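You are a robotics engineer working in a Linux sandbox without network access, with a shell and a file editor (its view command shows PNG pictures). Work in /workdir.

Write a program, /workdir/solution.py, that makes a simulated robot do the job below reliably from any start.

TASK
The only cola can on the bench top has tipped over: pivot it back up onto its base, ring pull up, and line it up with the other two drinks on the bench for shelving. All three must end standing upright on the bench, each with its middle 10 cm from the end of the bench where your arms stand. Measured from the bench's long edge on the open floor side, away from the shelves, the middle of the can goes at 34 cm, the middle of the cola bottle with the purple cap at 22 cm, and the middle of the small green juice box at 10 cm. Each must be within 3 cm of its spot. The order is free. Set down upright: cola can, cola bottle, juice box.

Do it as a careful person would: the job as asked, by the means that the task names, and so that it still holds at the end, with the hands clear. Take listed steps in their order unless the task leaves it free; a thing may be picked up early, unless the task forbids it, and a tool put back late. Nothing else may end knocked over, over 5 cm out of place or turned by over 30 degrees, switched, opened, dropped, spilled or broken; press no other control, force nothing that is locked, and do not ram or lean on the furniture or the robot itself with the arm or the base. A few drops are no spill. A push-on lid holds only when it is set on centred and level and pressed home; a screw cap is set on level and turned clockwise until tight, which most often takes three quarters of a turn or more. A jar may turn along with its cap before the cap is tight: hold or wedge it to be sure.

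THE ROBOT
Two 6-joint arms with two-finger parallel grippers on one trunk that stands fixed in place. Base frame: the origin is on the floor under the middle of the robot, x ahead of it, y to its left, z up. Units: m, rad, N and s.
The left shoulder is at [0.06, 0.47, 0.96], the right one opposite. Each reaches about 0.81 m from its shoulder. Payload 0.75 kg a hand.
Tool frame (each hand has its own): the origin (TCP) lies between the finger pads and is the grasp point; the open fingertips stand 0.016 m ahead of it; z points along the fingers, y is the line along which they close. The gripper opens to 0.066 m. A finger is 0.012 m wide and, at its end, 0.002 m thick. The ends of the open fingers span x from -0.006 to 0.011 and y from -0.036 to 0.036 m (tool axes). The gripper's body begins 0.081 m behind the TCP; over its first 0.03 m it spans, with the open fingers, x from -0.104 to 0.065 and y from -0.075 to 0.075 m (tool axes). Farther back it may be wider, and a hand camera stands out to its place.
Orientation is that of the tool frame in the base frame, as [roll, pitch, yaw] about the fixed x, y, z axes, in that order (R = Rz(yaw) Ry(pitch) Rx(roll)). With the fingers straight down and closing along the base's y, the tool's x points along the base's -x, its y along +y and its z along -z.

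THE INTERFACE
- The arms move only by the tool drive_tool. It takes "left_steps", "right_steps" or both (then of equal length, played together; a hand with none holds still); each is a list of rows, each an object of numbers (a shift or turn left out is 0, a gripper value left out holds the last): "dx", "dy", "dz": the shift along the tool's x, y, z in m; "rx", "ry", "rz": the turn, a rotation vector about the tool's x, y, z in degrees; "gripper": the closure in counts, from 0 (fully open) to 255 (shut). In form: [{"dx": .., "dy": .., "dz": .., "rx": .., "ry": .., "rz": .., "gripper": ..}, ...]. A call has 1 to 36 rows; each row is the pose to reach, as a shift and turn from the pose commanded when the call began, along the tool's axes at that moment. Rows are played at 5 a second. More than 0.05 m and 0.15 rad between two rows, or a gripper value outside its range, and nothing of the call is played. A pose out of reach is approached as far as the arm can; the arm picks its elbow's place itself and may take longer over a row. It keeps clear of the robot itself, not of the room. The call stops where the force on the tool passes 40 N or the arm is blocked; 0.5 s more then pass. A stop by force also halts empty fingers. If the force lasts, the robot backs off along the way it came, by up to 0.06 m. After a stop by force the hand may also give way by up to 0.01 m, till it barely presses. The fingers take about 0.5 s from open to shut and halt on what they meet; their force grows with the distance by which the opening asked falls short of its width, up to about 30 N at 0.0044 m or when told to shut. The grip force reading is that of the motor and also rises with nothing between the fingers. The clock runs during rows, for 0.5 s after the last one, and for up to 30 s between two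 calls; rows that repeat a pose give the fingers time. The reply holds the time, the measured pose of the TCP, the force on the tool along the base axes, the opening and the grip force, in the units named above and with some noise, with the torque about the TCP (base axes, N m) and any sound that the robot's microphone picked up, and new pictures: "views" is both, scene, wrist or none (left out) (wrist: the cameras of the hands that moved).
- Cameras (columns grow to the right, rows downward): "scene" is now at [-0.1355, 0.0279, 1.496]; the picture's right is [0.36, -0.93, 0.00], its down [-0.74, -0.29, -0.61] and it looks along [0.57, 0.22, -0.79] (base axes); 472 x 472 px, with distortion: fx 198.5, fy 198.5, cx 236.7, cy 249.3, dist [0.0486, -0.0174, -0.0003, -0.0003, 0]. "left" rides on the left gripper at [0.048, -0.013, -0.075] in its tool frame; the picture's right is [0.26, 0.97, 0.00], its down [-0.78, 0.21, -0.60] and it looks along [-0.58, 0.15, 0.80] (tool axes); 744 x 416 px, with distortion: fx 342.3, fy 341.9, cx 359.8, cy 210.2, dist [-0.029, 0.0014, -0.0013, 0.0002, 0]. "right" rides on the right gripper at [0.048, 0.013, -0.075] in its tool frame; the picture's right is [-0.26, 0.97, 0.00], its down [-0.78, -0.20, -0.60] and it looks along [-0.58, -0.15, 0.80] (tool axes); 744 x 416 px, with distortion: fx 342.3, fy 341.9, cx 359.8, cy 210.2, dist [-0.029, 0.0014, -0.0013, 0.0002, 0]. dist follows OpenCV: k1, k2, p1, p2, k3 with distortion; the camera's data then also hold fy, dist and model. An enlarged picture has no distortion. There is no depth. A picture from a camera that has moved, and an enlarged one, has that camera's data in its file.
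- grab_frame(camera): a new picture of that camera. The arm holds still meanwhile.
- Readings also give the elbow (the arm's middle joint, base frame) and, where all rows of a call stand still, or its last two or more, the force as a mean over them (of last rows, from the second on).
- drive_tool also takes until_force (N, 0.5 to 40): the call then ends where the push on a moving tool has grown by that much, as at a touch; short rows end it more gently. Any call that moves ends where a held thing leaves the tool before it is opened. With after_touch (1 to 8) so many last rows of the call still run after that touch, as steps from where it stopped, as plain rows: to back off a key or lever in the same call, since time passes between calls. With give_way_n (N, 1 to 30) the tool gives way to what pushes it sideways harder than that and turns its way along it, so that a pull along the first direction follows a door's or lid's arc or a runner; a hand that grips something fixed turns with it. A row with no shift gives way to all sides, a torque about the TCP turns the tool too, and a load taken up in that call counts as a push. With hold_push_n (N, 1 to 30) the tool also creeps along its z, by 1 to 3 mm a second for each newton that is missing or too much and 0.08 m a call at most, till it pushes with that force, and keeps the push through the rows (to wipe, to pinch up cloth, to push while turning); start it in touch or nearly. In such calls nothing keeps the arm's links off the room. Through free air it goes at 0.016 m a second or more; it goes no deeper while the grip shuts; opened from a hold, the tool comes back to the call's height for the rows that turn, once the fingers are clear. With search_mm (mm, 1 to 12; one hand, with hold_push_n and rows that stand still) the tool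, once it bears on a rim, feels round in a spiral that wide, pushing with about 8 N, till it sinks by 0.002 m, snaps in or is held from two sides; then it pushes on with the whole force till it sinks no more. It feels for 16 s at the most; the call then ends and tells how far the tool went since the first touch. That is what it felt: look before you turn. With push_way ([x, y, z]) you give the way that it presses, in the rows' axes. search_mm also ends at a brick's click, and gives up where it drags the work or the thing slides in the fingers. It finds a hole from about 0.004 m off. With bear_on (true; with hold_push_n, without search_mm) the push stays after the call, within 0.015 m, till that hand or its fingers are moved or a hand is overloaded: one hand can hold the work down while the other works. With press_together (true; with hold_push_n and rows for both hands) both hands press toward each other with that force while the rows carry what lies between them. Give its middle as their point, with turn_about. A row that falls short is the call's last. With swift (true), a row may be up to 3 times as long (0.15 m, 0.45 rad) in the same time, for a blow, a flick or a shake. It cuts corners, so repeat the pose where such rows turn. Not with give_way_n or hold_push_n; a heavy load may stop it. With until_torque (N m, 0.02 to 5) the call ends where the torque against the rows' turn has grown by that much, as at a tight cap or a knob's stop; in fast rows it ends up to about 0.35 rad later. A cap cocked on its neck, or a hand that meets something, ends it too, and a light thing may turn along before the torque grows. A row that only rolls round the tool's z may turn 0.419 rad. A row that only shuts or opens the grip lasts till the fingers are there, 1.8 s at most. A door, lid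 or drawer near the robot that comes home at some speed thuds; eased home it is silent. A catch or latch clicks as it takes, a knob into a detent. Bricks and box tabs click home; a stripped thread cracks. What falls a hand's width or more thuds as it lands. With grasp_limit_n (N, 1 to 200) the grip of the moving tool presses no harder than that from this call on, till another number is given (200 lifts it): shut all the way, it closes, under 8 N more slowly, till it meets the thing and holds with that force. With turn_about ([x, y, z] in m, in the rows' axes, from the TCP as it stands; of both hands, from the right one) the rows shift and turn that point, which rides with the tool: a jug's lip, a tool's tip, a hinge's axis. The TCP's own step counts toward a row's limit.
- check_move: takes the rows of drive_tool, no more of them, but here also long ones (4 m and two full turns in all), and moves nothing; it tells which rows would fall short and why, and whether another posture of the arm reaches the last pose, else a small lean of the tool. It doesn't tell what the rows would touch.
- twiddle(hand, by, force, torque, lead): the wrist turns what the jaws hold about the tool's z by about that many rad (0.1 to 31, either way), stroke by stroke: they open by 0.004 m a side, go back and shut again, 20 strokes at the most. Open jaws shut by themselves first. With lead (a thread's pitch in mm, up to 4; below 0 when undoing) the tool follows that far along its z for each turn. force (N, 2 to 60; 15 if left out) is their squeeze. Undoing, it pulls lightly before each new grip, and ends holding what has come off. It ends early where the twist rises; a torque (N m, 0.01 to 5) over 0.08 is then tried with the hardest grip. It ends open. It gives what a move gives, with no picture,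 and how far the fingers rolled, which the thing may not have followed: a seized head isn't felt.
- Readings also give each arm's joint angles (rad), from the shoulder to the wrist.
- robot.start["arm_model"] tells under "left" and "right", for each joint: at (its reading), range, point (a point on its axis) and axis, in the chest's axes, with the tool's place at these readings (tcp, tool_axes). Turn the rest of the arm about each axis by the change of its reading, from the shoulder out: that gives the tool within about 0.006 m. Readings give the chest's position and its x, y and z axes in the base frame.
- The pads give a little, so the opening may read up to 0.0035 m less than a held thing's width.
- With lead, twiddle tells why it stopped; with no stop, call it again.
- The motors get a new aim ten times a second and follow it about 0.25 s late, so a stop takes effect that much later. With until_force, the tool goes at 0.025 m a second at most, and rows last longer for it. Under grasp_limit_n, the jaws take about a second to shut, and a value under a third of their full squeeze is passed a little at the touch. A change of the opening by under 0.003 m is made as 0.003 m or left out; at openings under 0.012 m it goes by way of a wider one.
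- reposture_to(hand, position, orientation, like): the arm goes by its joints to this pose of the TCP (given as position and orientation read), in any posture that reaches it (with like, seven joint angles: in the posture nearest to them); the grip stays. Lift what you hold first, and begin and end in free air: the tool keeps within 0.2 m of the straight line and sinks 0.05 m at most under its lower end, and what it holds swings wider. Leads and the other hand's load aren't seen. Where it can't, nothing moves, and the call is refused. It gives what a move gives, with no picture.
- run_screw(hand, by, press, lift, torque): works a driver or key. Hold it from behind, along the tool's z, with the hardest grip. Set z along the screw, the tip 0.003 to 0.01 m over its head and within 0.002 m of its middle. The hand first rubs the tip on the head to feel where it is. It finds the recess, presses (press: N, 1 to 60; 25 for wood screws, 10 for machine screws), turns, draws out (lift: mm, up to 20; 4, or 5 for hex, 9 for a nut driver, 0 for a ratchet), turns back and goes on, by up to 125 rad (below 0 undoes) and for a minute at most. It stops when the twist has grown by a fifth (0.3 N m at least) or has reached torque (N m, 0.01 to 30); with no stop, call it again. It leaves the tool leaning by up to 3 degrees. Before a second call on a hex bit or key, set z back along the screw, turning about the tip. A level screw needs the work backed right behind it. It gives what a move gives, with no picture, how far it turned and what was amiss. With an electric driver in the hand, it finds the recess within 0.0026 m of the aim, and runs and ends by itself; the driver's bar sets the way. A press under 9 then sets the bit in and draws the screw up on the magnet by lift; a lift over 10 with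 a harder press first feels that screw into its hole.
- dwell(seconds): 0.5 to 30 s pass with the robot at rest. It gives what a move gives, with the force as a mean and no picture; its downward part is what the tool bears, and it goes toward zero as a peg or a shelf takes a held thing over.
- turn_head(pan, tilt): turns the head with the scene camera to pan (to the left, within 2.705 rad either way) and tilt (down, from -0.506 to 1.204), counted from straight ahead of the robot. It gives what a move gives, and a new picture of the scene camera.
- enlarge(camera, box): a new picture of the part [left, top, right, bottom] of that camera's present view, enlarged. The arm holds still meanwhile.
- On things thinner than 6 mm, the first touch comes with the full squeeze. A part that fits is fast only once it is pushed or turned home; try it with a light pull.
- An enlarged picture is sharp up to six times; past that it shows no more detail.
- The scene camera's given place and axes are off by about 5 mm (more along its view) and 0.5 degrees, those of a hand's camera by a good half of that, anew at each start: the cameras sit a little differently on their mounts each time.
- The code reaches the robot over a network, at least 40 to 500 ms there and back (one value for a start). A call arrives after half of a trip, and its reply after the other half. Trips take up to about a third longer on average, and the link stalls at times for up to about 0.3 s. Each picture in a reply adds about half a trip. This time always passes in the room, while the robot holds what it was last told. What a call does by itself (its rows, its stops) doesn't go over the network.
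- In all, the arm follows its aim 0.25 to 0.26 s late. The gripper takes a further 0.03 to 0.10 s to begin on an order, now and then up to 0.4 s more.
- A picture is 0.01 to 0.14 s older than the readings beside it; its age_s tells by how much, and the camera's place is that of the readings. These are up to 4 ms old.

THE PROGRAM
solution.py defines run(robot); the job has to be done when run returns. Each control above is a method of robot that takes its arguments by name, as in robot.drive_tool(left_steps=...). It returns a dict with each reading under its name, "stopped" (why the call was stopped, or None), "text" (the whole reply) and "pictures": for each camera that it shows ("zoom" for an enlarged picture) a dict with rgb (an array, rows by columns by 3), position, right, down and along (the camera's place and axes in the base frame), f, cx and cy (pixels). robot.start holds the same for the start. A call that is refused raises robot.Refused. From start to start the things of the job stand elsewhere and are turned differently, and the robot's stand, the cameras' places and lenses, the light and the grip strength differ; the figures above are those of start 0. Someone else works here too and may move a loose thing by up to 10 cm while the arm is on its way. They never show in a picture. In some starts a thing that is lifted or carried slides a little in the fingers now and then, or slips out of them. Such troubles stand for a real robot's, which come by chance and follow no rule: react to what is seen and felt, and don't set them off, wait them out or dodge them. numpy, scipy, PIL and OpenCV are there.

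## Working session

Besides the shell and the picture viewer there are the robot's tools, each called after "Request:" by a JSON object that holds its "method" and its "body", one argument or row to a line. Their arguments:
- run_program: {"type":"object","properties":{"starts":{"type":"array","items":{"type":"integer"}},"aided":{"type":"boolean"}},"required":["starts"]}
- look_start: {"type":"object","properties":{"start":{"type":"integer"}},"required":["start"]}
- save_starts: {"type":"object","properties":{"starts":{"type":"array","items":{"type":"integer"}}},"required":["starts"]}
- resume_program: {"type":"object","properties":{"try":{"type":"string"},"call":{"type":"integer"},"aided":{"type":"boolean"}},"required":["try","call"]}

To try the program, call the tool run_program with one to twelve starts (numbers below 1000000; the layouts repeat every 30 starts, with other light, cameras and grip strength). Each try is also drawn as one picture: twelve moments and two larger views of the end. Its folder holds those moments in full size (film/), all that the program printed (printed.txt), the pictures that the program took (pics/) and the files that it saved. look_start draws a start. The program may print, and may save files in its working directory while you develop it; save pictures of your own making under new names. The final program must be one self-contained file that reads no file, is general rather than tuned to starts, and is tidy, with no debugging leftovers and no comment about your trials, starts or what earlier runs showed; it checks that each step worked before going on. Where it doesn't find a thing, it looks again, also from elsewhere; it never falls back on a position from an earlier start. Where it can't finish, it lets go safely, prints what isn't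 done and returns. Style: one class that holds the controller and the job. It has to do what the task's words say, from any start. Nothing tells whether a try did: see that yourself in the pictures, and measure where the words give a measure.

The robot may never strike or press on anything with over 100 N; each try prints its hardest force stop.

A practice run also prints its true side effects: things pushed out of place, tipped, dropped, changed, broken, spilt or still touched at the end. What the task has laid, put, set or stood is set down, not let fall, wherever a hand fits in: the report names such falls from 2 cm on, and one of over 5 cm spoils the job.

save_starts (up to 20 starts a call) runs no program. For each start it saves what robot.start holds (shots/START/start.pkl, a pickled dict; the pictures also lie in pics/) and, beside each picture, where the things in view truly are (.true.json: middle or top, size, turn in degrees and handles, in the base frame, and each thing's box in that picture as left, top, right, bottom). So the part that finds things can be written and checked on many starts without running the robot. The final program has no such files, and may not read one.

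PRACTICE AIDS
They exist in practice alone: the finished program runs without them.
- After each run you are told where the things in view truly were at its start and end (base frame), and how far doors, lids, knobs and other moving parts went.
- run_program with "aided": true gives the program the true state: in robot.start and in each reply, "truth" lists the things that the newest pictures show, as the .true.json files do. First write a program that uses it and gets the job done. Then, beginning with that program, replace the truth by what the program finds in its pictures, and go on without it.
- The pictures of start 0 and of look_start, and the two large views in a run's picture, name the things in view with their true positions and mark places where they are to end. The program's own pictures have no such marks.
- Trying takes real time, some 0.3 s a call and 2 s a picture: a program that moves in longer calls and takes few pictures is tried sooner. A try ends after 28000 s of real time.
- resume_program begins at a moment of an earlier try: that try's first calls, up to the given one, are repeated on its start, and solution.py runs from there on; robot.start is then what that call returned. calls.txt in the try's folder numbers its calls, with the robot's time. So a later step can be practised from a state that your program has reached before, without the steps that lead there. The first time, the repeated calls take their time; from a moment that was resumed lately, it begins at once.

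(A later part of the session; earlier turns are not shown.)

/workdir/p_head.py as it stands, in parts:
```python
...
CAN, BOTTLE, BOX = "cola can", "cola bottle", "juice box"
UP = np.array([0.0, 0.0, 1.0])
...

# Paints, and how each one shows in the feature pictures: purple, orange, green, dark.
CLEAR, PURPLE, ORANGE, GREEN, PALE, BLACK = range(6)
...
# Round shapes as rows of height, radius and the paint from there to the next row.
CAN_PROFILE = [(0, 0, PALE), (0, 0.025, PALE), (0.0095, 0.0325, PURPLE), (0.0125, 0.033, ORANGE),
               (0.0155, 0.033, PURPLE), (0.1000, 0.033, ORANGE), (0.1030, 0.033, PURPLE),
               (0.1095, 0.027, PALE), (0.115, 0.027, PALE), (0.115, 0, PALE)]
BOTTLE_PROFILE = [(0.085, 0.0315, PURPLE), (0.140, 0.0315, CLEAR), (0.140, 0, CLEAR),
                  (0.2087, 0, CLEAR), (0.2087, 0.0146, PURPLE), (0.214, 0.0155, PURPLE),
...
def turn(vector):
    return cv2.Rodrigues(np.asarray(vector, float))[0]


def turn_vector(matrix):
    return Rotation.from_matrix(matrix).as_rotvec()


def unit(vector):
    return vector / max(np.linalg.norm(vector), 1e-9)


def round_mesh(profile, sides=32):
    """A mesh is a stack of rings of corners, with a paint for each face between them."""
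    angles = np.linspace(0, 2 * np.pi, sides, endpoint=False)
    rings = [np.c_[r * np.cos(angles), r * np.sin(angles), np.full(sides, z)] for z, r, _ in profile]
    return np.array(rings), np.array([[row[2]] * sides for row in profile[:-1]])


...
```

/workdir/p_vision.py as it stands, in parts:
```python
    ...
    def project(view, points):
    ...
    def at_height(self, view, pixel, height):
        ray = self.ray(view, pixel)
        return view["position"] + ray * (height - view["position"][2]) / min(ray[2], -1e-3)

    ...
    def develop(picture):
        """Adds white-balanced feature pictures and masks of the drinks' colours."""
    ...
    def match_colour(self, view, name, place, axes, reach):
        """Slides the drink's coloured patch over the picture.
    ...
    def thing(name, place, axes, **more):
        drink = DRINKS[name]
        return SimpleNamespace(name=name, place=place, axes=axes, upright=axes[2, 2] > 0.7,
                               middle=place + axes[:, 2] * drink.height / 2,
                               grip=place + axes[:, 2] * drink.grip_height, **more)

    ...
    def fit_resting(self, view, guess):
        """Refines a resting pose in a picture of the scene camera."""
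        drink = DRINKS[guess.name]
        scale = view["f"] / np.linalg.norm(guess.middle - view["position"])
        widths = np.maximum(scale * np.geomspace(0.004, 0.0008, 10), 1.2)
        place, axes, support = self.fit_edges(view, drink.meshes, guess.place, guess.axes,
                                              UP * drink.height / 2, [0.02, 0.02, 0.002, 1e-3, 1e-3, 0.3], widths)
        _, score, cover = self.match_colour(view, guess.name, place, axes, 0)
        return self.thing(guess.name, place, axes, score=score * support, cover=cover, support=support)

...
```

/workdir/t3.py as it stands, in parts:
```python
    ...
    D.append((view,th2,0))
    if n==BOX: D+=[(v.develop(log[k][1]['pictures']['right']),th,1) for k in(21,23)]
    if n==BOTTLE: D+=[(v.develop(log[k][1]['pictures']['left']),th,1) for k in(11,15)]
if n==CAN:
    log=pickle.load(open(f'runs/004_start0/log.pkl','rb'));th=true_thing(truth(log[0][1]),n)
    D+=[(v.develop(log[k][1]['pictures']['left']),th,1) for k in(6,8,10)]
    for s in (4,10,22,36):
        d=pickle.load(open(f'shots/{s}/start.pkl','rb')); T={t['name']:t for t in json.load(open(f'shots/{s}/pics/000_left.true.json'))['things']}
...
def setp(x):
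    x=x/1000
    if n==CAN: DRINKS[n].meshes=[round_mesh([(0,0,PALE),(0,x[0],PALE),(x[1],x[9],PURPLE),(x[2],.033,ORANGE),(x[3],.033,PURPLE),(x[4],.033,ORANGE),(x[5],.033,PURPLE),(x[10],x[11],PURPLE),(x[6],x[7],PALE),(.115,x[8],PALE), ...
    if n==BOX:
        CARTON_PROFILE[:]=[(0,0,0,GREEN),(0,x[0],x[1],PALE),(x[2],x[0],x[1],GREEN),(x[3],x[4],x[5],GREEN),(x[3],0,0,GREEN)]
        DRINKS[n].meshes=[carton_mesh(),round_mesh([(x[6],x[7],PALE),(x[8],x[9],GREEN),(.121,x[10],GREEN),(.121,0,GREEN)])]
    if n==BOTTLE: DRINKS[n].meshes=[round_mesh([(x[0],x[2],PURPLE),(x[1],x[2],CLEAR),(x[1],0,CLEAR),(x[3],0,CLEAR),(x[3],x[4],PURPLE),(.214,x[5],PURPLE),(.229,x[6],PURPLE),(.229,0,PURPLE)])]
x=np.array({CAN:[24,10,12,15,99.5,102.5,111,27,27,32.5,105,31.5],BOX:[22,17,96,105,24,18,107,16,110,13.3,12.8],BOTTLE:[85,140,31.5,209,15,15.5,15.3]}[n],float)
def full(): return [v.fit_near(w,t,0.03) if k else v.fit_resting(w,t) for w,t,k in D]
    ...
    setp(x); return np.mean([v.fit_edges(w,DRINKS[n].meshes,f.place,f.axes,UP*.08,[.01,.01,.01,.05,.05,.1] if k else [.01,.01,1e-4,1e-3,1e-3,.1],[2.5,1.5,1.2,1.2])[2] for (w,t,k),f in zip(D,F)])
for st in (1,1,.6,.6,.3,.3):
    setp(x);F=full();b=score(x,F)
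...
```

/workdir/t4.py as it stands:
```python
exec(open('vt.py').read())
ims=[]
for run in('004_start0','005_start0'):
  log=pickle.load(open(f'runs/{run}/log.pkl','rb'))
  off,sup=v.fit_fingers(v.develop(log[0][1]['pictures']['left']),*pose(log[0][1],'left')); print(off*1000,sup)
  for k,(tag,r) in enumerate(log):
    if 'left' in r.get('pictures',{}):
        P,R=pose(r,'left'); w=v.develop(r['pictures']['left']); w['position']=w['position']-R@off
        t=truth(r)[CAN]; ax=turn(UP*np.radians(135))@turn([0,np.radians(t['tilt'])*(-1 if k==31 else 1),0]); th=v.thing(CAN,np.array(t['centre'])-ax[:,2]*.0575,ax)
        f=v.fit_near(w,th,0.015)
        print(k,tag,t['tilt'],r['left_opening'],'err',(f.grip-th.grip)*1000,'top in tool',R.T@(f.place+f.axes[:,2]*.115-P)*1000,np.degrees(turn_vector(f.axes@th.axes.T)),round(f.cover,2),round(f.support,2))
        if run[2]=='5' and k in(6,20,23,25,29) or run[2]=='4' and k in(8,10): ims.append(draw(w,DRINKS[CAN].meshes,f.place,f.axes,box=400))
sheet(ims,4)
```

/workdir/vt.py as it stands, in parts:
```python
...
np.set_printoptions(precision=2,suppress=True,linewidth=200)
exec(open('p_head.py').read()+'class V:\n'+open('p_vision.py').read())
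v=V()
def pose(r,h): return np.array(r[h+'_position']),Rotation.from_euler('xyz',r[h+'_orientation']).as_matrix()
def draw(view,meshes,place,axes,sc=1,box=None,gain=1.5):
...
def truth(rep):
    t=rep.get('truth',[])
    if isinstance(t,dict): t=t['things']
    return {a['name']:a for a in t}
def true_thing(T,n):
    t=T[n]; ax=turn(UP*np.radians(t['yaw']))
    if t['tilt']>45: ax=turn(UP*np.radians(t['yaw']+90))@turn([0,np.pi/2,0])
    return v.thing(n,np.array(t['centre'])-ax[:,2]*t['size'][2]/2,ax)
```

View /workdir/v/a.png

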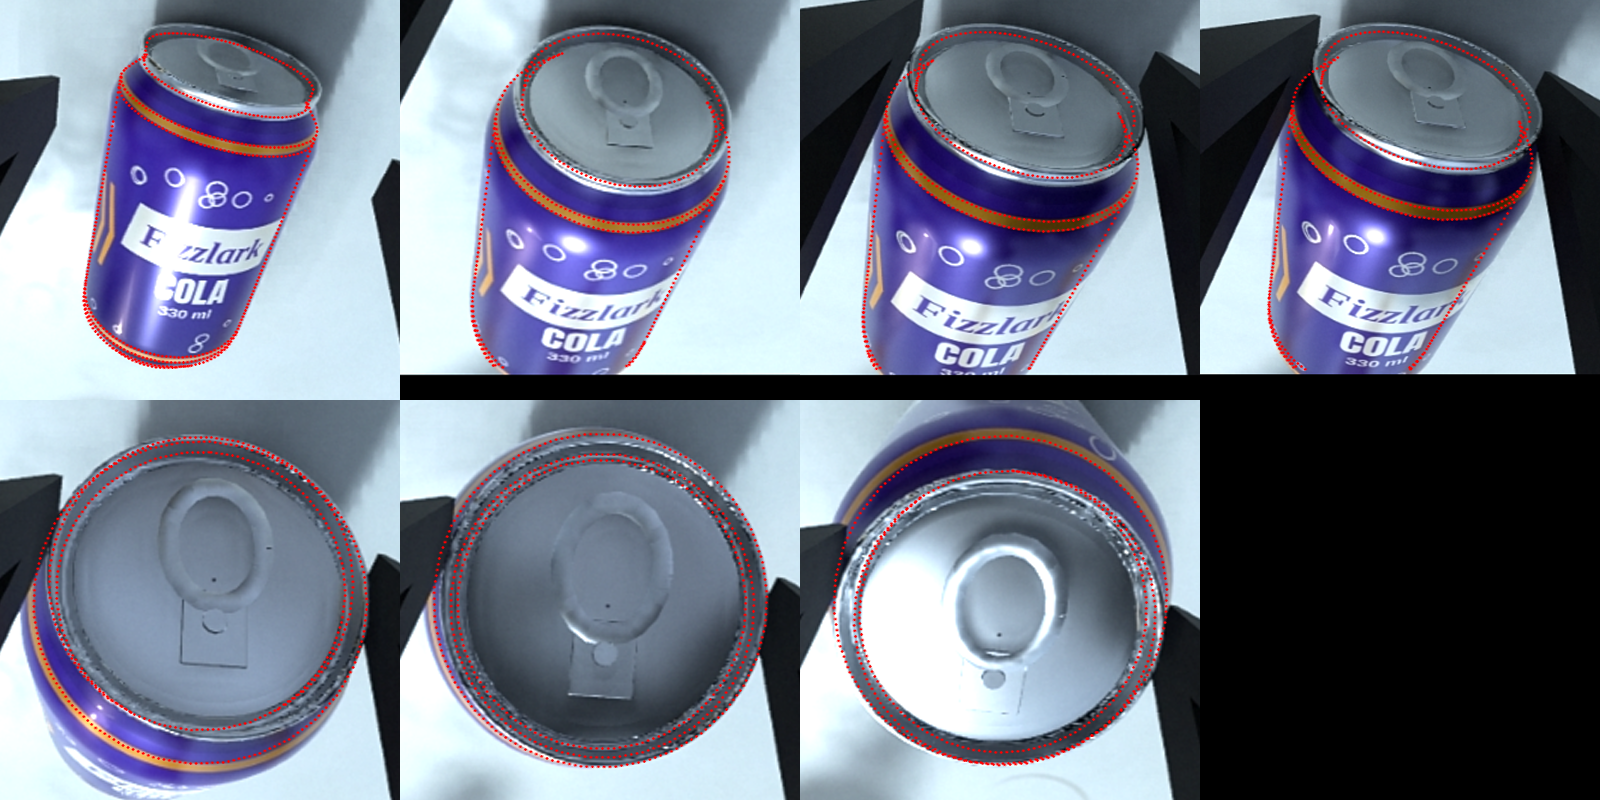

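```bash
cd /workdir; cat > t5.py <<'E'
exec(open('vt.py').read())
log=pickle.load(open(f'runs/004_start0/log.pkl','rb'));th=true_thing(truth(log[0][1]),CAN)
w=v.develop(log[2][1]['pictures']['zoom'])
sh=v.match_colour(w,CAN,th.place,th.axes,60)[0]
f=v.fit_resting(w,v.thing(CAN,th.place+v.at_height(w,v.project(w,th.middle)+sh,th.middle[2])-th.middle,th.axes))
u=th.axes[:,2]; e=w['position']-f.middle; s=unit(np.cross(e,u)); t=np.cross(u,s); print(np.degrees(np.arcsin(unit(e)@u)))
H,Y=np.meshgrid(np.arange(-6,122,1/12)/1000,np.arange(-36,36,1/12)/1000)
g=v.project(w,f.place+H[...,None]*u+Y[...,None]*s).astype(np.float32)
im=cv2.remap(w['rgb'][:,:,::-1],g,None,cv2.INTER_CUBIC)
A=np.linspace(-.1,.1,60)[:,None,None]
g=v.project(w,f.place+H[:60,:,None]*u+0.033*(np.cos(A)*t+np.sin(A)*s)).astype(np.float32)
im2=cv2.remap(w['rgb'][:,:,::-1],g,None,cv2.INTER_CUBIC)
im=np.clip(np.vstack([im[:220],im2,im[-220:]])*1.4,0,255).astype(np.uint8)
for h in range(-5,121,5):
    x=(h+6)*12; cv2.putText(im,str(h),(x+2,200),0,.45,(0,255,255),1); cv2.line(im,(x,205),(x,245),(0,255,0),1)
    for r in(33,30,27,24):
        for y in((36-r)*12,500-(36-r)*12): cv2.circle(im,(x,y),1,(0,0,255),-1)
cv2.imwrite('v/a.png',im)
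E
python3 t5.py
```

```text
9.182793836427425
```

View /workdir/v/a.png

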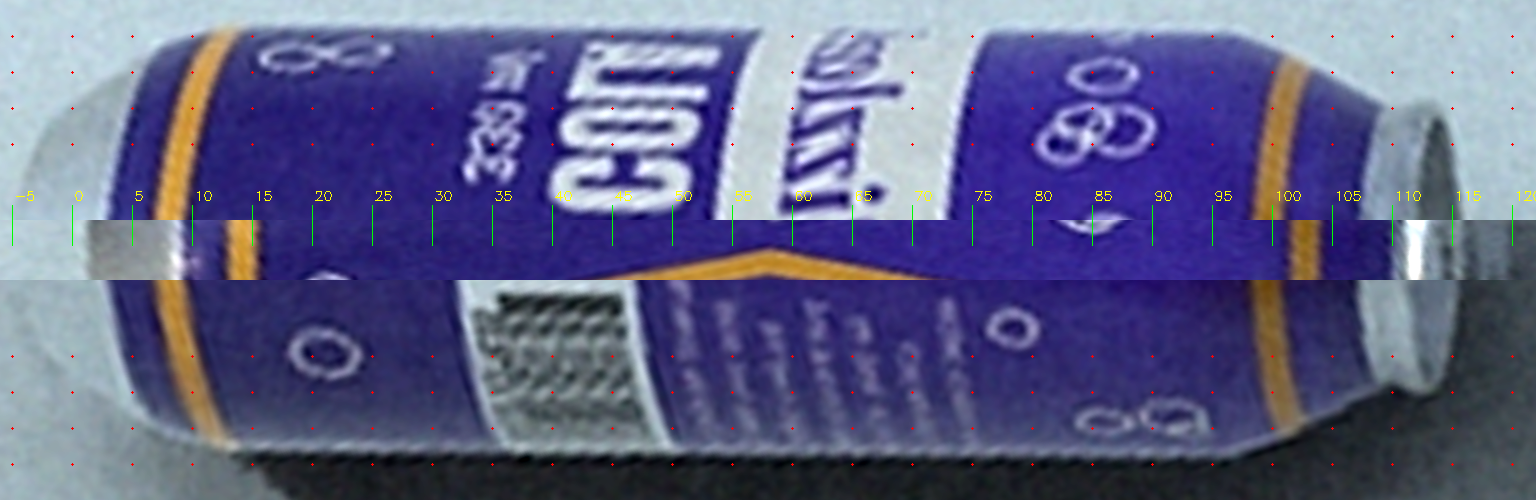

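```bash
cd /workdir; python3 - <<'E'
import re
s=open('t3.py').read()
a=s.index("    if n==CAN: DRINKS"); b=s.index("    if n==BOX:\n        CARTON")
s=s[:a]+"    if n==CAN: DRINKS[n].meshes=[round_mesh([(0,0,PALE),(0,.025,PALE),(x[0],x[1],PURPLE),(x[2],.033,ORANGE),(x[3],.033,PURPLE),(x[4],.033,PURPLE),(x[5],x[6],ORANGE),(x[7],x[8],PURPLE),(x[9],x[10],PALE),(.115,x[11],PALE),(.115,0,PALE)])]\n"+s[b:]
s=s.replace("[24,10,12,15,99.5,102.5,111,27,27,32.5,105,31.5]","[8.5,32,13,15.5,97,102,31,104.3,30,110.5,26.8,27.2]").replace("(1,1,.6,.6,.3,.3)","(.4,.4,.3,.2,.2)")
s=s.replace("    for s in (4,10,22,36):","    log=pickle.load(open(f'runs/005_start0/log.pkl','rb'));D+=[(v.develop(log[k][1]['pictures']['left']),th,1) for k in(6,11)]\n    for s in (4,10,22,36):")
open('t3.py','w').write(s)
E
python3 t3.py can
```

```text
[  8.9  31.6  12.6  15.9  96.1 102.   31.2 104.7  30.2 110.5  27.1  27.2] 0.7783481184768375
0 [ 3.14  0.91 -3.04] [-0.   -0.    0.19] 0.79 0.8
0 [ 5.17  2.06 -4.75] [ 0.    0.   -0.42] 0.78 0.78
0 [ 3.66  0.74 -3.66] [-0.    0.    0.11] 0.79 0.79
0 [-2.82 -5.78  7.19] [-0.01 -0.01 -0.71] 0.78 0.63
0 [ 4.99  2.38 -5.04] [0.   0.   0.41] 0.79 0.78
1 [ 5.19  3.6  -7.33] [-0.67 -0.54  0.14] 0.73 0.87
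1 [ 3.95  1.95 -4.64] [ 0.29 -0.24  0.03] 0.73 0.85
1 [ 2.35  0.62 -2.76] [ 0.07  1.15 -0.06] 0.69 0.74
1 [ 2.74  0.38 -1.95] [ 0.86  0.35 -0.63] 0.69 0.74
1 [ 2.81  0.48 -2.44] [ 0.68  0.39 -0.73] 0.69 0.73
1 [ 7.27  7.83 -2.35] [ 0.67  0.08 -1.27] 0.74 0.83
1 [ -2.65 -13.95  -5.31] [-1.37 -3.27 -1.11] 0.76 0.84
1 [ -4.86 -14.47  -7.88] [-2.17 -2.2   1.39] 0.7 0.84
1 [15.35 17.29  2.77] [-1.14  0.07 -2.54] 0.71 0.83
```

```bash
cd /workdir; python3 - <<'E'
s=open('p_head.py').read()
a=s.index('CAN_PROFILE ='); b=s.index('BOTTLE_PROFILE =')
s=s[:a]+'''CAN_PROFILE = [(0, 0, PALE), (0, 0.025, PALE), (0.009, 0.0316, PURPLE), (0.0127, 0.033, ORANGE),
               (0.0158, 0.033, PURPLE), (0.0962, 0.033, PURPLE), (0.102, 0.0312, ORANGE),
               (0.1046, 0.0302, PURPLE), (0.1105, 0.027, PALE), (0.115, 0.0272, PALE),
               (0.115, 0, PALE)]
'''+s[b:]
open('p_head.py','w').write(s)
s=open('p_vision.py').read()
s=s.replace("[0.02, 0.02, 0.002, 1e-3, 1e-3, 0.3]","[0.02, 0.02, 1e-4, 1e-4, 1e-4, 0.3]")
open('p_vision.py','w').write(s)
E
python3 t4.py | tail -11
cat > p_motion.py <<'E'
    # ---------------------------------------------------------------- the arms

    def call(self, control, **arguments):
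        reply = getattr(self.robot, control)(**arguments)
        if "left_position" in reply:
            self.reading = reply
        return reply

    def pose(self, hand):
        return (np.array(self.reading[hand + "_position"]),
                Rotation.from_euler("xyz", self.reading[hand + "_orientation"]).as_matrix())

    def joints(self, hand):
        return np.array(self.reading[hand + "_joint angles"])[JOINTS]

    def forward(self, hand, joints):
        """The tool's pose, the Jacobian and the joints' places at these joint angles."""
        arm = self.arms[hand]
        turned, shift = np.eye(3), self.chest
        axles, places = [], []
        for index, angle in zip(JOINTS, joints):
            axle, point = np.array(arm["axis"][index]), np.array(arm["point"][index])
            axles.append(turned @ axle)
            places.append(shift + turned @ point)
            turned = turned @ turn(axle * (angle - arm["at"][index]))
            shift = places[-1] - turned @ point
        position = shift + turned @ arm["tcp"]
        jacobian = np.c_[np.cross(axles, position - places), axles].T
        return position, turned @ np.transpose(arm["tool_axes"]), jacobian, places

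    def inverse(self, hand, position, axes, joints):
        """Joint angles for a pose, near the given ones, and whether they reach it with room to spare."""
        low, high = np.array(self.arms[hand]["range"])[JOINTS].T
        for _ in range(25):
            at, turned, jacobian, _ = self.forward(hand, joints)
            error = np.r_[position - at, turn_vector(axes @ turned.T)]
            if np.abs(error).max() < 3e-4:
                return joints, True
            step = np.linalg.solve(jacobian.T @ jacobian + 1e-4 * np.eye(6), jacobian.T @ error)
            joints = np.clip(joints + step * min(1, 0.3 / np.abs(step).max()), low + JOINT_SPARE, high - 0.05)
        return joints, False

    @staticmethod
    def between(poses, step, angle):
        """The poses along a path, without its first, at most step (m) and angle (rad) apart."""
        for (start, start_axes), (end, end_axes) in zip(poses, poses[1:]):
            twist = turn_vector(end_axes @ start_axes.T)
            count = int(np.ceil(max(np.linalg.norm(end - start) / step, np.linalg.norm(twist) / angle, 1)))
            for share in np.arange(1, count + 1) / count:
                yield start + share * (end - start), turn(share * twist) @ start_axes

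    def drive(self, hand, path, speed=0.12, **options):
        """Moves the tool through a list of poses.

        The joints trail their aim by their friction, so each is led by that much along its way.
        """
        def led(position, axes, joints, lead):
            twist = self.forward(hand, joints)[2] @ lead
            return position + twist[:3], turn(twist[3:]) @ axes, lead

        joints, lead = self.inverse(hand, *self.pose(hand), self.joints(hand))[0], self.lead[hand]
        aims = [led(*self.pose(hand), joints, lead)]
        for position, axes in self.between([self.pose(hand), *path], speed / ROW_RATE, 0.08):
            before, joints = joints, self.inverse(hand, position, axes, joints)[0]
            lead = np.clip(lead + 4 * (joints - before), -FRICTION_LEAD, FRICTION_LEAD)
            aims.append(led(position, axes, joints, lead))
        for first in range(0, len(aims) - 1, MAX_ROWS):
            origin, origin_axes, _ = aims[first]
            rows = []
            for position, axes, self.lead[hand] in aims[first + 1:first + 1 + MAX_ROWS]:
                row = np.r_[origin_axes.T @ (position - origin), np.degrees(turn_vector(origin_axes.T @ axes))]
                rows.append(dict(zip(("dx", "dy", "dz", "rx", "ry", "rz"), row.tolist())))
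            stopped = self.call("drive_tool", **{hand + "_steps": rows}, **options)["stopped"]
            if stopped:
                raise RuntimeError(f"the {hand} arm stopped: {stopped}")

    def settle(self, hand, position, axes, within, speed=0.06):
        """Moves the tool to a pose and corrects till it reads within that distance of it."""
        for _ in range(6):
            self.drive(hand, [(position, axes)], speed)
            miss = np.linalg.norm(self.pose(hand)[0] - position)
            if miss < within:
                return
            if miss > 0.025:
                break
        if miss > within + 0.004:
            raise RuntimeError(f"the {hand} hand did not get to its place")

    def grip(self, hand, closure, force):
        self.call("drive_tool", **{hand + "_steps": [{"gripper": closure}] * 2}, grasp_limit_n=force)
        return self.reading[hand + "_opening"]

E
cat > e5.py <<'E'
JOINTS=[0,1,3,4,5,6];JOINT_SPARE=np.array([.05,.05,.45,.05,.05,.05]);ROW_RATE=5;MAX_ROWS=36
FRICTION_LEAD=np.array([0.003,0.015,0.010,0.003,0.004,0.003])
def hand_axes(h,l): return turn(UP*h)@turn([0,-l,0])@np.diag([-1.,1,-1])
def run(robot):
    s=V(); s.robot=robot;s.reading=robot.start;s.arms=robot.start['arm_model'];s.chest=np.array(robot.start['chest position']);s.lead={'left':np.zeros(6),'right':np.zeros(6)}
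    f=open('out.txt','w'); rng=np.random.default_rng(0)
    for h,b,R in(('left',np.array([.38,.36,.95]),hand_axes(-.78,0)),('right',np.array([.6,-.22,1.1]),hand_axes(.4,1.2))):
        s.drive(h,[(s.pose(h)[0]*[1,1,0]+[0,0,1.1],s.pose(h)[1]),(b,R)])
        seq=[[0,0,0],[0,0,.015],[.05,0,.015],[-.03,0,.015],[-.03,0,0],[0,0,0],[0,.03,0],[0,0,0]]+list(np.cumsum(rng.normal(0,.003,(5,3)),0))
        for d in seq:
            out=[]
            for k in range(4):
                s.drive(h,[(b+d,R)],0.06); e=(s.pose(h)[0]-b-d)*1e3; out.append(' '.join('%4.1f'%x for x in e))
                if np.linalg.norm(e)<1.2: break
            print(h,np.round(np.array(d)*1e3),' | '.join(out),file=f)
E
(cat p_head.py; echo "class V:"; cat p_motion.py e5.py) > solution.py
```

```text
6 grip 90 0.054 err [ 1.37  0.29 -0.21] top in tool [-3.19  0.17  8.53] [ 0.45  0.76 -0.63] 0.69 0.73
11 grip 90 0.0556 err [ 1.55  0.31 -0.82] top in tool [0.42 0.32 8.47] [ 0.65  0.31 -0.73] 0.7 0.73
16 grip 90 0.0559 err [ 1.2 -0.4 -0.7] top in tool [3.07 0.28 9.06] [ 0.59  0.2  -0.08] 0.71 0.74
20 grip 90 0.0556 err [ 1.46  0.5  -0.8 ] top in tool [2.25 0.26 9.05] [ 0.44  0.33 -0.29] 0.71 0.74
21 go 81 0.0556 err [ 1.25 -0.4  -0.36] top in tool [2.34 0.31 8.65] [0.54 1.06 0.73] 0.69 0.69
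23 go 57 0.0559 err [-0.28  2.66  2.14] top in tool [ 3.51 -0.3   5.39] [3.14 3.31 1.76] 0.75 0.54
25 go 33 0.0556 err [-0.25  0.49  0.87] top in tool [ 0.13 -2.11  7.37] [ 2.63 -2.26 10.19] -0.0 0.32
27 go 19 0.0556 err [ 0.36  1.86 -0.05] top in tool [ 0.75 -0.63  7.75] [-2.62 -6.54  4.98] 0.27 0.38
29 go 4 0.0556 err [ 2.07  2.03 -0.57] top in tool [-1.19  0.23  8.56] [-2.12 -5.68  0.75] 0.7 0.42
31 go 10 0.0559 err [ 1.73  0.56 -1.01] top in tool [-3.14  0.35  9.32] [1.04 0.17 0.44] 0.59 0.63
35 go 0 0.0657 err [0.57 2.89 0.35] top in tool [21.18  3.82 48.71] [-0.85 -2.73  0.58] 0.24 0.42
```

Request:
{"method": "run_program", "body": {
  "starts": [0,12],
  "aided": true
}}

```text
start 0: the program ran to its end; ended at 70 s after 71 calls; force stops 0; side effects: none; picture: runs/008_start0/film.png
truly, at the start (base frame, m): cola can middle [0.403, 0.364, 0.833], turned 45.0 degrees; restocking bench top [1.17, 0.245, 0.8], turned 90.0 degrees; cola bottle middle [0.607, 0.072, 0.913], turned -23.0 degrees; juice box middle [0.426, -0.087, 0.859], turned 35.0 degrees; lid middle [0.426, -0.087, 0.916], turned 35.0 degrees; bottle cap middle [0.607, 0.072, 1.021], turned -23.0 degrees
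truly, at the end (base frame, m): cola can middle [0.403, 0.364, 0.833], turned 45.0 degrees; restocking bench top [1.17, 0.245, 0.8], turned 90.0 degrees; cola bottle middle [0.607, 0.072, 0.913], turned -23.0 degrees; juice box middle [0.426, -0.087, 0.859], turned 35.0 degrees; lid middle [0.426, -0.087, 0.916], turned 35.0 degrees; bottle cap middle [0.607, 0.072, 1.021], turned -23.0 degrees

start 12: the program ran to its end; ended at 96 s after 78 calls; force stops 0; side effects: none; picture: runs/008_start12/film.png
truly, at the start (base frame, m): cola can middle [0.403, 0.314, 0.833], turned 45.0 degrees; restocking bench top [1.17, 0.195, 0.8], turned 90.0 degrees; cola bottle middle [0.602, 0.062, 0.913], turned -60.0 degrees; juice box middle [0.552, -0.144, 0.859], turned 86.0 degrees; lid middle [0.552, -0.144, 0.916], turned 86.0 degrees; bottle cap middle [0.602, 0.062, 1.021], turned -60.0 degrees
truly, at the end (base frame, m): cola can middle [0.403, 0.314, 0.833], turned 45.0 degrees; restocking bench top [1.17, 0.195, 0.8], turned 90.0 degrees; cola bottle middle [0.602, 0.062, 0.913], turned -60.0 degrees; juice box middle [0.552, -0.144, 0.859], turned 86.0 degrees; lid middle [0.552, -0.144, 0.916], turned 86.0 degrees; bottle cap middle [0.602, 0.062, 1.021], turned -60.0 degrees
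```

```bash
cd /workdir && ls && cat runs/008_start0/out.txt runs/008_start12/out.txt; cat p_head.py
```

```text
an3.py
base.py
c.txt
e1.py
e2.py
e3.py
e4.py
e5.py
fing.py
kin.py
mont.py
ov.py
ov2.py
p_head.py
p_motion.py
p_vision.py
pics
runs
seg.py
shots
solution.py
start0
t1.py
t2.py
t3.py
t4.py
t5.py
tab.py
v
vt.py
left [0. 0. 0.] -1.0  1.9 -1.8 | -0.5 -1.2 -0.8 |  0.4 -0.4  0.9
left [ 0.  0. 15.]  0.1  1.5  2.6 |  0.9 -1.6  0.1 | -1.6  0.7 -3.4 |  0.1 -0.2  2.0
left [50.  0. 15.]  1.2 -0.8 -0.4 |  1.0 -0.5 -0.1
left [-30.   0.  15.] -1.6 -0.5  1.2 | -0.4 -0.3 -0.9
left [-30.   0.   0.] -0.1  0.7  0.4
left [0. 0. 0.]  0.7  0.0  0.3
left [ 0. 30.  0.] -0.7 -0.3 -0.2
left [0. 0. 0.]  1.8  1.7  0.6 | -0.1 -1.0 -0.9 |  0.0  0.1  0.0
left [ 0. -0.  2.]  0.0  0.3  1.1
left [ 1. -2.  3.]  0.7  0.4  1.2 |  1.5 -1.0  1.4 | -0.4 -0.1 -1.6 | -0.9  0.4 -1.6
left [5. 1. 1.] -0.3 -1.2 -1.4 |  0.5  0.8  0.9 | -0.7  0.8 -1.7 |  0.8 -0.4  1.4
left [ 1. -1.  1.] -0.5  0.4 -1.5 | -1.2  0.6  1.1 |  0.3 -0.4  0.6
left [-6. -2. -3.]  0.4  0.1  0.0
right [0. 0. 0.] -0.1  0.4 -2.0 |  0.4  1.4  1.1 |  0.4  0.3  0.1
right [ 0.  0. 15.] -0.3  0.1 -1.3 |  1.2 -1.9  0.4 | -0.2  1.0  0.3
right [50.  0. 15.] -2.6 -1.5  2.9 |  1.4  1.9  0.5 |  2.0 -0.9 -4.3 |  0.0  1.0 -4.6
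right [-30.   0.  15.] -1.1 -0.3  3.4 | -1.3 -0.5  2.7 | -0.0 -0.6 -1.0
right [-30.   0.   0.]  0.9  0.0  2.2 | -0.7  0.4 -0.9 |  0.1 -0.1 -0.3
right [0. 0. 0.]  1.6  0.1  1.7 | -0.5 -0.4 -6.2 |  0.3  0.8  2.4 | -0.6  1.9  0.9
right [ 0. 30.  0.] -0.4 -0.8  4.2 |  0.5  0.4  1.0
right [0. 0. 0.]  0.5 -0.8 -6.1 | -1.5  3.1  1.3 |  0.5 -0.9  2.3 | -0.3  0.4  1.5
right [-2. -2. -1.] -0.1 -0.8 -6.9 |  0.3  0.2  2.9 |  0.4 -0.7  2.0 | -0.8 -0.7 -2.2
right [-1.  1. -1.]  0.1 -0.2  4.0 |  1.0 -0.7 -3.0 |  0.2 -0.8 -4.8 |  0.6  0.6  2.7
right [ 3. -1. -0.] -0.9  1.0  5.2 |  0.3 -0.7 -0.4
right [ 6. -0. -3.] -0.3  0.7 -0.7
right [ 3. -2. -2.]  1.2 -0.4 -6.3 | -0.9  0.1 -0.5
left [0. 0. 0.] -1.3  0.9 -2.0 |  0.2 -0.3 -0.7
left [ 0.  0. 15.]  1.2 -0.4  1.5 |  0.1 -0.6  2.4 |  0.6  0.0 -1.8 | -1.1  0.6 -0.9
left [50.  0. 15.] -0.0 -0.1  0.2
left [-30.   0.  15.]  0.3  0.0 -0.5
left [-30.   0.   0.] -0.9  1.3  0.6 |  0.1 -1.1  0.1
left [0. 0. 0.]  0.1  0.5 -0.2
left [ 0. 30.  0.] -0.2 -0.6 -0.7
left [0. 0. 0.]  0.3  1.4  1.2 |  0.9 -1.1 -0.4 | -0.6  0.0 -1.2 | -0.9  1.3 -1.0
left [ 0. -0.  2.]  0.7 -0.8  0.4
left [ 1. -2.  3.]  0.4  0.6  2.7 |  0.1  0.2  0.2
left [5. 1. 1.]  0.4 -0.1 -1.2 |  0.5 -1.0 -1.4 | -0.7  0.5  1.0 | -0.1 -0.2  1.6
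left [ 1. -1.  1.] -0.7 -0.5 -1.9 | -0.9 -0.1  0.6
left [-6. -2. -3.]  0.7  0.8 -0.2
right [0. 0. 0.]  1.1  0.2 -3.6 |  0.2 -0.3 -2.9 |  0.3  0.6  2.5 | -0.3  0.6 -0.1
right [ 0.  0. 15.] -0.1 -2.5  1.5 | -1.6  1.4  3.5 | -1.0 -0.1  1.0 |  0.6 -0.6  0.2
right [50.  0. 15.]  0.1  1.3  1.2 |  0.7 -0.7 -1.3 | -0.3  0.4 -3.7 |  1.8 -0.9  3.1
right [-30.   0.  15.] -1.5  2.1 -4.0 | -0.1 -1.4  1.7 | -0.7 -0.8  2.0 | -0.0  0.5  2.8
right [-30.   0.   0.] -1.4  0.9 -2.5 |  1.5 -2.0  1.5 |  0.2  1.1 -0.6 |  0.2 -0.1 -3.3
right [0. 0. 0.] -0.2 -0.6  3.3 |  0.9 -1.0  1.1 | -1.0  0.0 -3.0 |  0.0  0.8  1.8
right [ 0. 30.  0.] -0.5  2.5  1.1 |  0.6 -0.7 -2.3 | -0.1 -0.3 -3.0 |  0.7  0.9  1.2
right [0. 0. 0.]  1.3 -2.3 -2.7 | -0.1  0.5  0.6
right [-2. -2. -1.] -0.9 -0.7 -1.4 | -0.2  0.7  3.6 | -0.6 -0.3  1.9 | -0.1  0.1 -0.5
right [-1.  1. -1.]  0.5  1.6  1.9 | -0.2 -1.3 -4.7 | -0.5  1.3 -1.1 |  1.4 -0.5  1.2
right [ 3. -1. -0.] -0.7 -0.1  3.3 | -0.0 -0.8  3.7 | -0.0  1.8 -1.7 | -0.1 -1.5 -6.6
right [ 6. -0. -3.] -0.5  0.4  5.1 |  0.3  0.9  1.2 | -0.4 -0.5 -2.7 | -0.0 -0.7 -1.3
right [ 3. -2. -2.]  0.1  2.2 -3.5 |  0.2 -1.8 -3.0 |  0.8  0.2  3.9 | -1.0 -0.0 -0.9
"""Pivot the tipped cola can upright and line it up with the bottle and the juice box.

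The scene camera finds the bench's corner and the drinks. Each grasp is steered by the
hand's camera. Both fit a small painted model of the drink to the edges in the picture.
"""
from types import SimpleNamespace

import cv2
import numpy as np
from scipy.spatial.transform import Rotation

CAN, BOTTLE, BOX = "cola can", "cola bottle", "juice box"
UP = np.array([0.0, 0.0, 1.0])

BENCH_Z = 0.80
BENCH_WIDTH = 0.72
WORK_DEPTH = 0.65

# Paints, and how each one shows in the feature pictures: purple, orange, green, dark.
CLEAR, PURPLE, ORANGE, GREEN, PALE, BLACK = range(6)
LOOKS = np.array([[0, 0, 0, 0], [1, 0, 0, 1], [0, 1, 0, 0.4],
                  [0, 0, 1, 1], [0, 0, 0, 0.3], [0, 0, 0, 1.5]])

# Round shapes as rows of height, radius and the paint from there to the next row.
CAN_PROFILE = [(0, 0, PALE), (0, 0.025, PALE), (0.009, 0.0316, PURPLE), (0.0127, 0.033, ORANGE),
               (0.0158, 0.033, PURPLE), (0.0962, 0.033, PURPLE), (0.102, 0.0312, ORANGE),
               (0.1046, 0.0302, PURPLE), (0.1105, 0.027, PALE), (0.115, 0.0272, PALE),
               (0.115, 0, PALE)]
BOTTLE_PROFILE = [(0.085, 0.0315, PURPLE), (0.140, 0.0315, CLEAR), (0.140, 0, CLEAR),
                  (0.2087, 0, CLEAR), (0.2087, 0.0146, PURPLE), (0.214, 0.0155, PURPLE),
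                  (0.229, 0.0155, PURPLE), (0.229, 0, PURPLE)]
SPOUT_PROFILE = [(0.110, 0.0133, GREEN), (0.121, 0.0128, GREEN), (0.121, 0, GREEN)]
# The carton as rows of height, half length, half width and the paint of its narrow sides.
CARTON_PROFILE = [(0, 0, 0, GREEN), (0, 0.0226, 0.015, PALE), (0.098, 0.0226, 0.015, GREEN),
                  (0.1065, 0.023, 0.017, GREEN), (0.1065, 0, 0, GREEN)]
# An open finger as rows of z, least x, greatest x and thickness (tool axes).
FINGER_PROFILE = [(-0.05, -0.015, 0.0205, 0.033), (0.015, -0.001, 0.0087, 0.0015)]
HALF_OPENING = 0.033


def turn(vector):
    return cv2.Rodrigues(np.asarray(vector, float))[0]


def turn_vector(matrix):
    return Rotation.from_matrix(matrix).as_rotvec()


def unit(vector):
    return vector / max(np.linalg.norm(vector), 1e-9)


def round_mesh(profile, sides=32):
    """A mesh is a stack of rings of corners, with a paint for each face between them."""
    angles = np.linspace(0, 2 * np.pi, sides, endpoint=False)
    rings = [np.c_[r * np.cos(angles), r * np.sin(angles), np.full(sides, z)] for z, r, _ in profile]
    return np.array(rings), np.array([[row[2]] * sides for row in profile[:-1]])


def rectangle(x0, x1, y0, y1, z):
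    return [(x1, y0, z), (x1, y1, z), (x0, y1, z), (x0, y0, z)]


def carton_mesh():
    rings = [rectangle(-a, a, -b, b, z) for z, a, b, _ in CARTON_PROFILE]
    return np.array(rings), np.array([[row[3], GREEN] * 2 for row in CARTON_PROFILE[:-1]])


def finger_mesh(side):
    rings = [rectangle(x0, x1, *sorted((side * HALF_OPENING, side * (HALF_OPENING + thick))), z)
             for z, x0, x1, thick in FINGER_PROFILE]
    rings.append([np.mean(rings[-1], axis=0)] * 4)
    return np.array(rings), np.full((len(rings) - 1, 4), BLACK)


FINGERS = [finger_mesh(-1), finger_mesh(1)]
DRINKS = {
    CAN: SimpleNamespace(meshes=[round_mesh(CAN_PROFILE)], paint=PURPLE, height=0.115,
                         radius=0.033, grip_height=0.111),
    BOTTLE: SimpleNamespace(meshes=[round_mesh(BOTTLE_PROFILE)], paint=PURPLE, height=0.229,
                            radius=0.033, grip_height=0.218),
    BOX: SimpleNamespace(meshes=[carton_mesh(), round_mesh(SPOUT_PROFILE)], paint=GREEN,
                         height=0.121, radius=0.031, grip_height=0.080),
}
```

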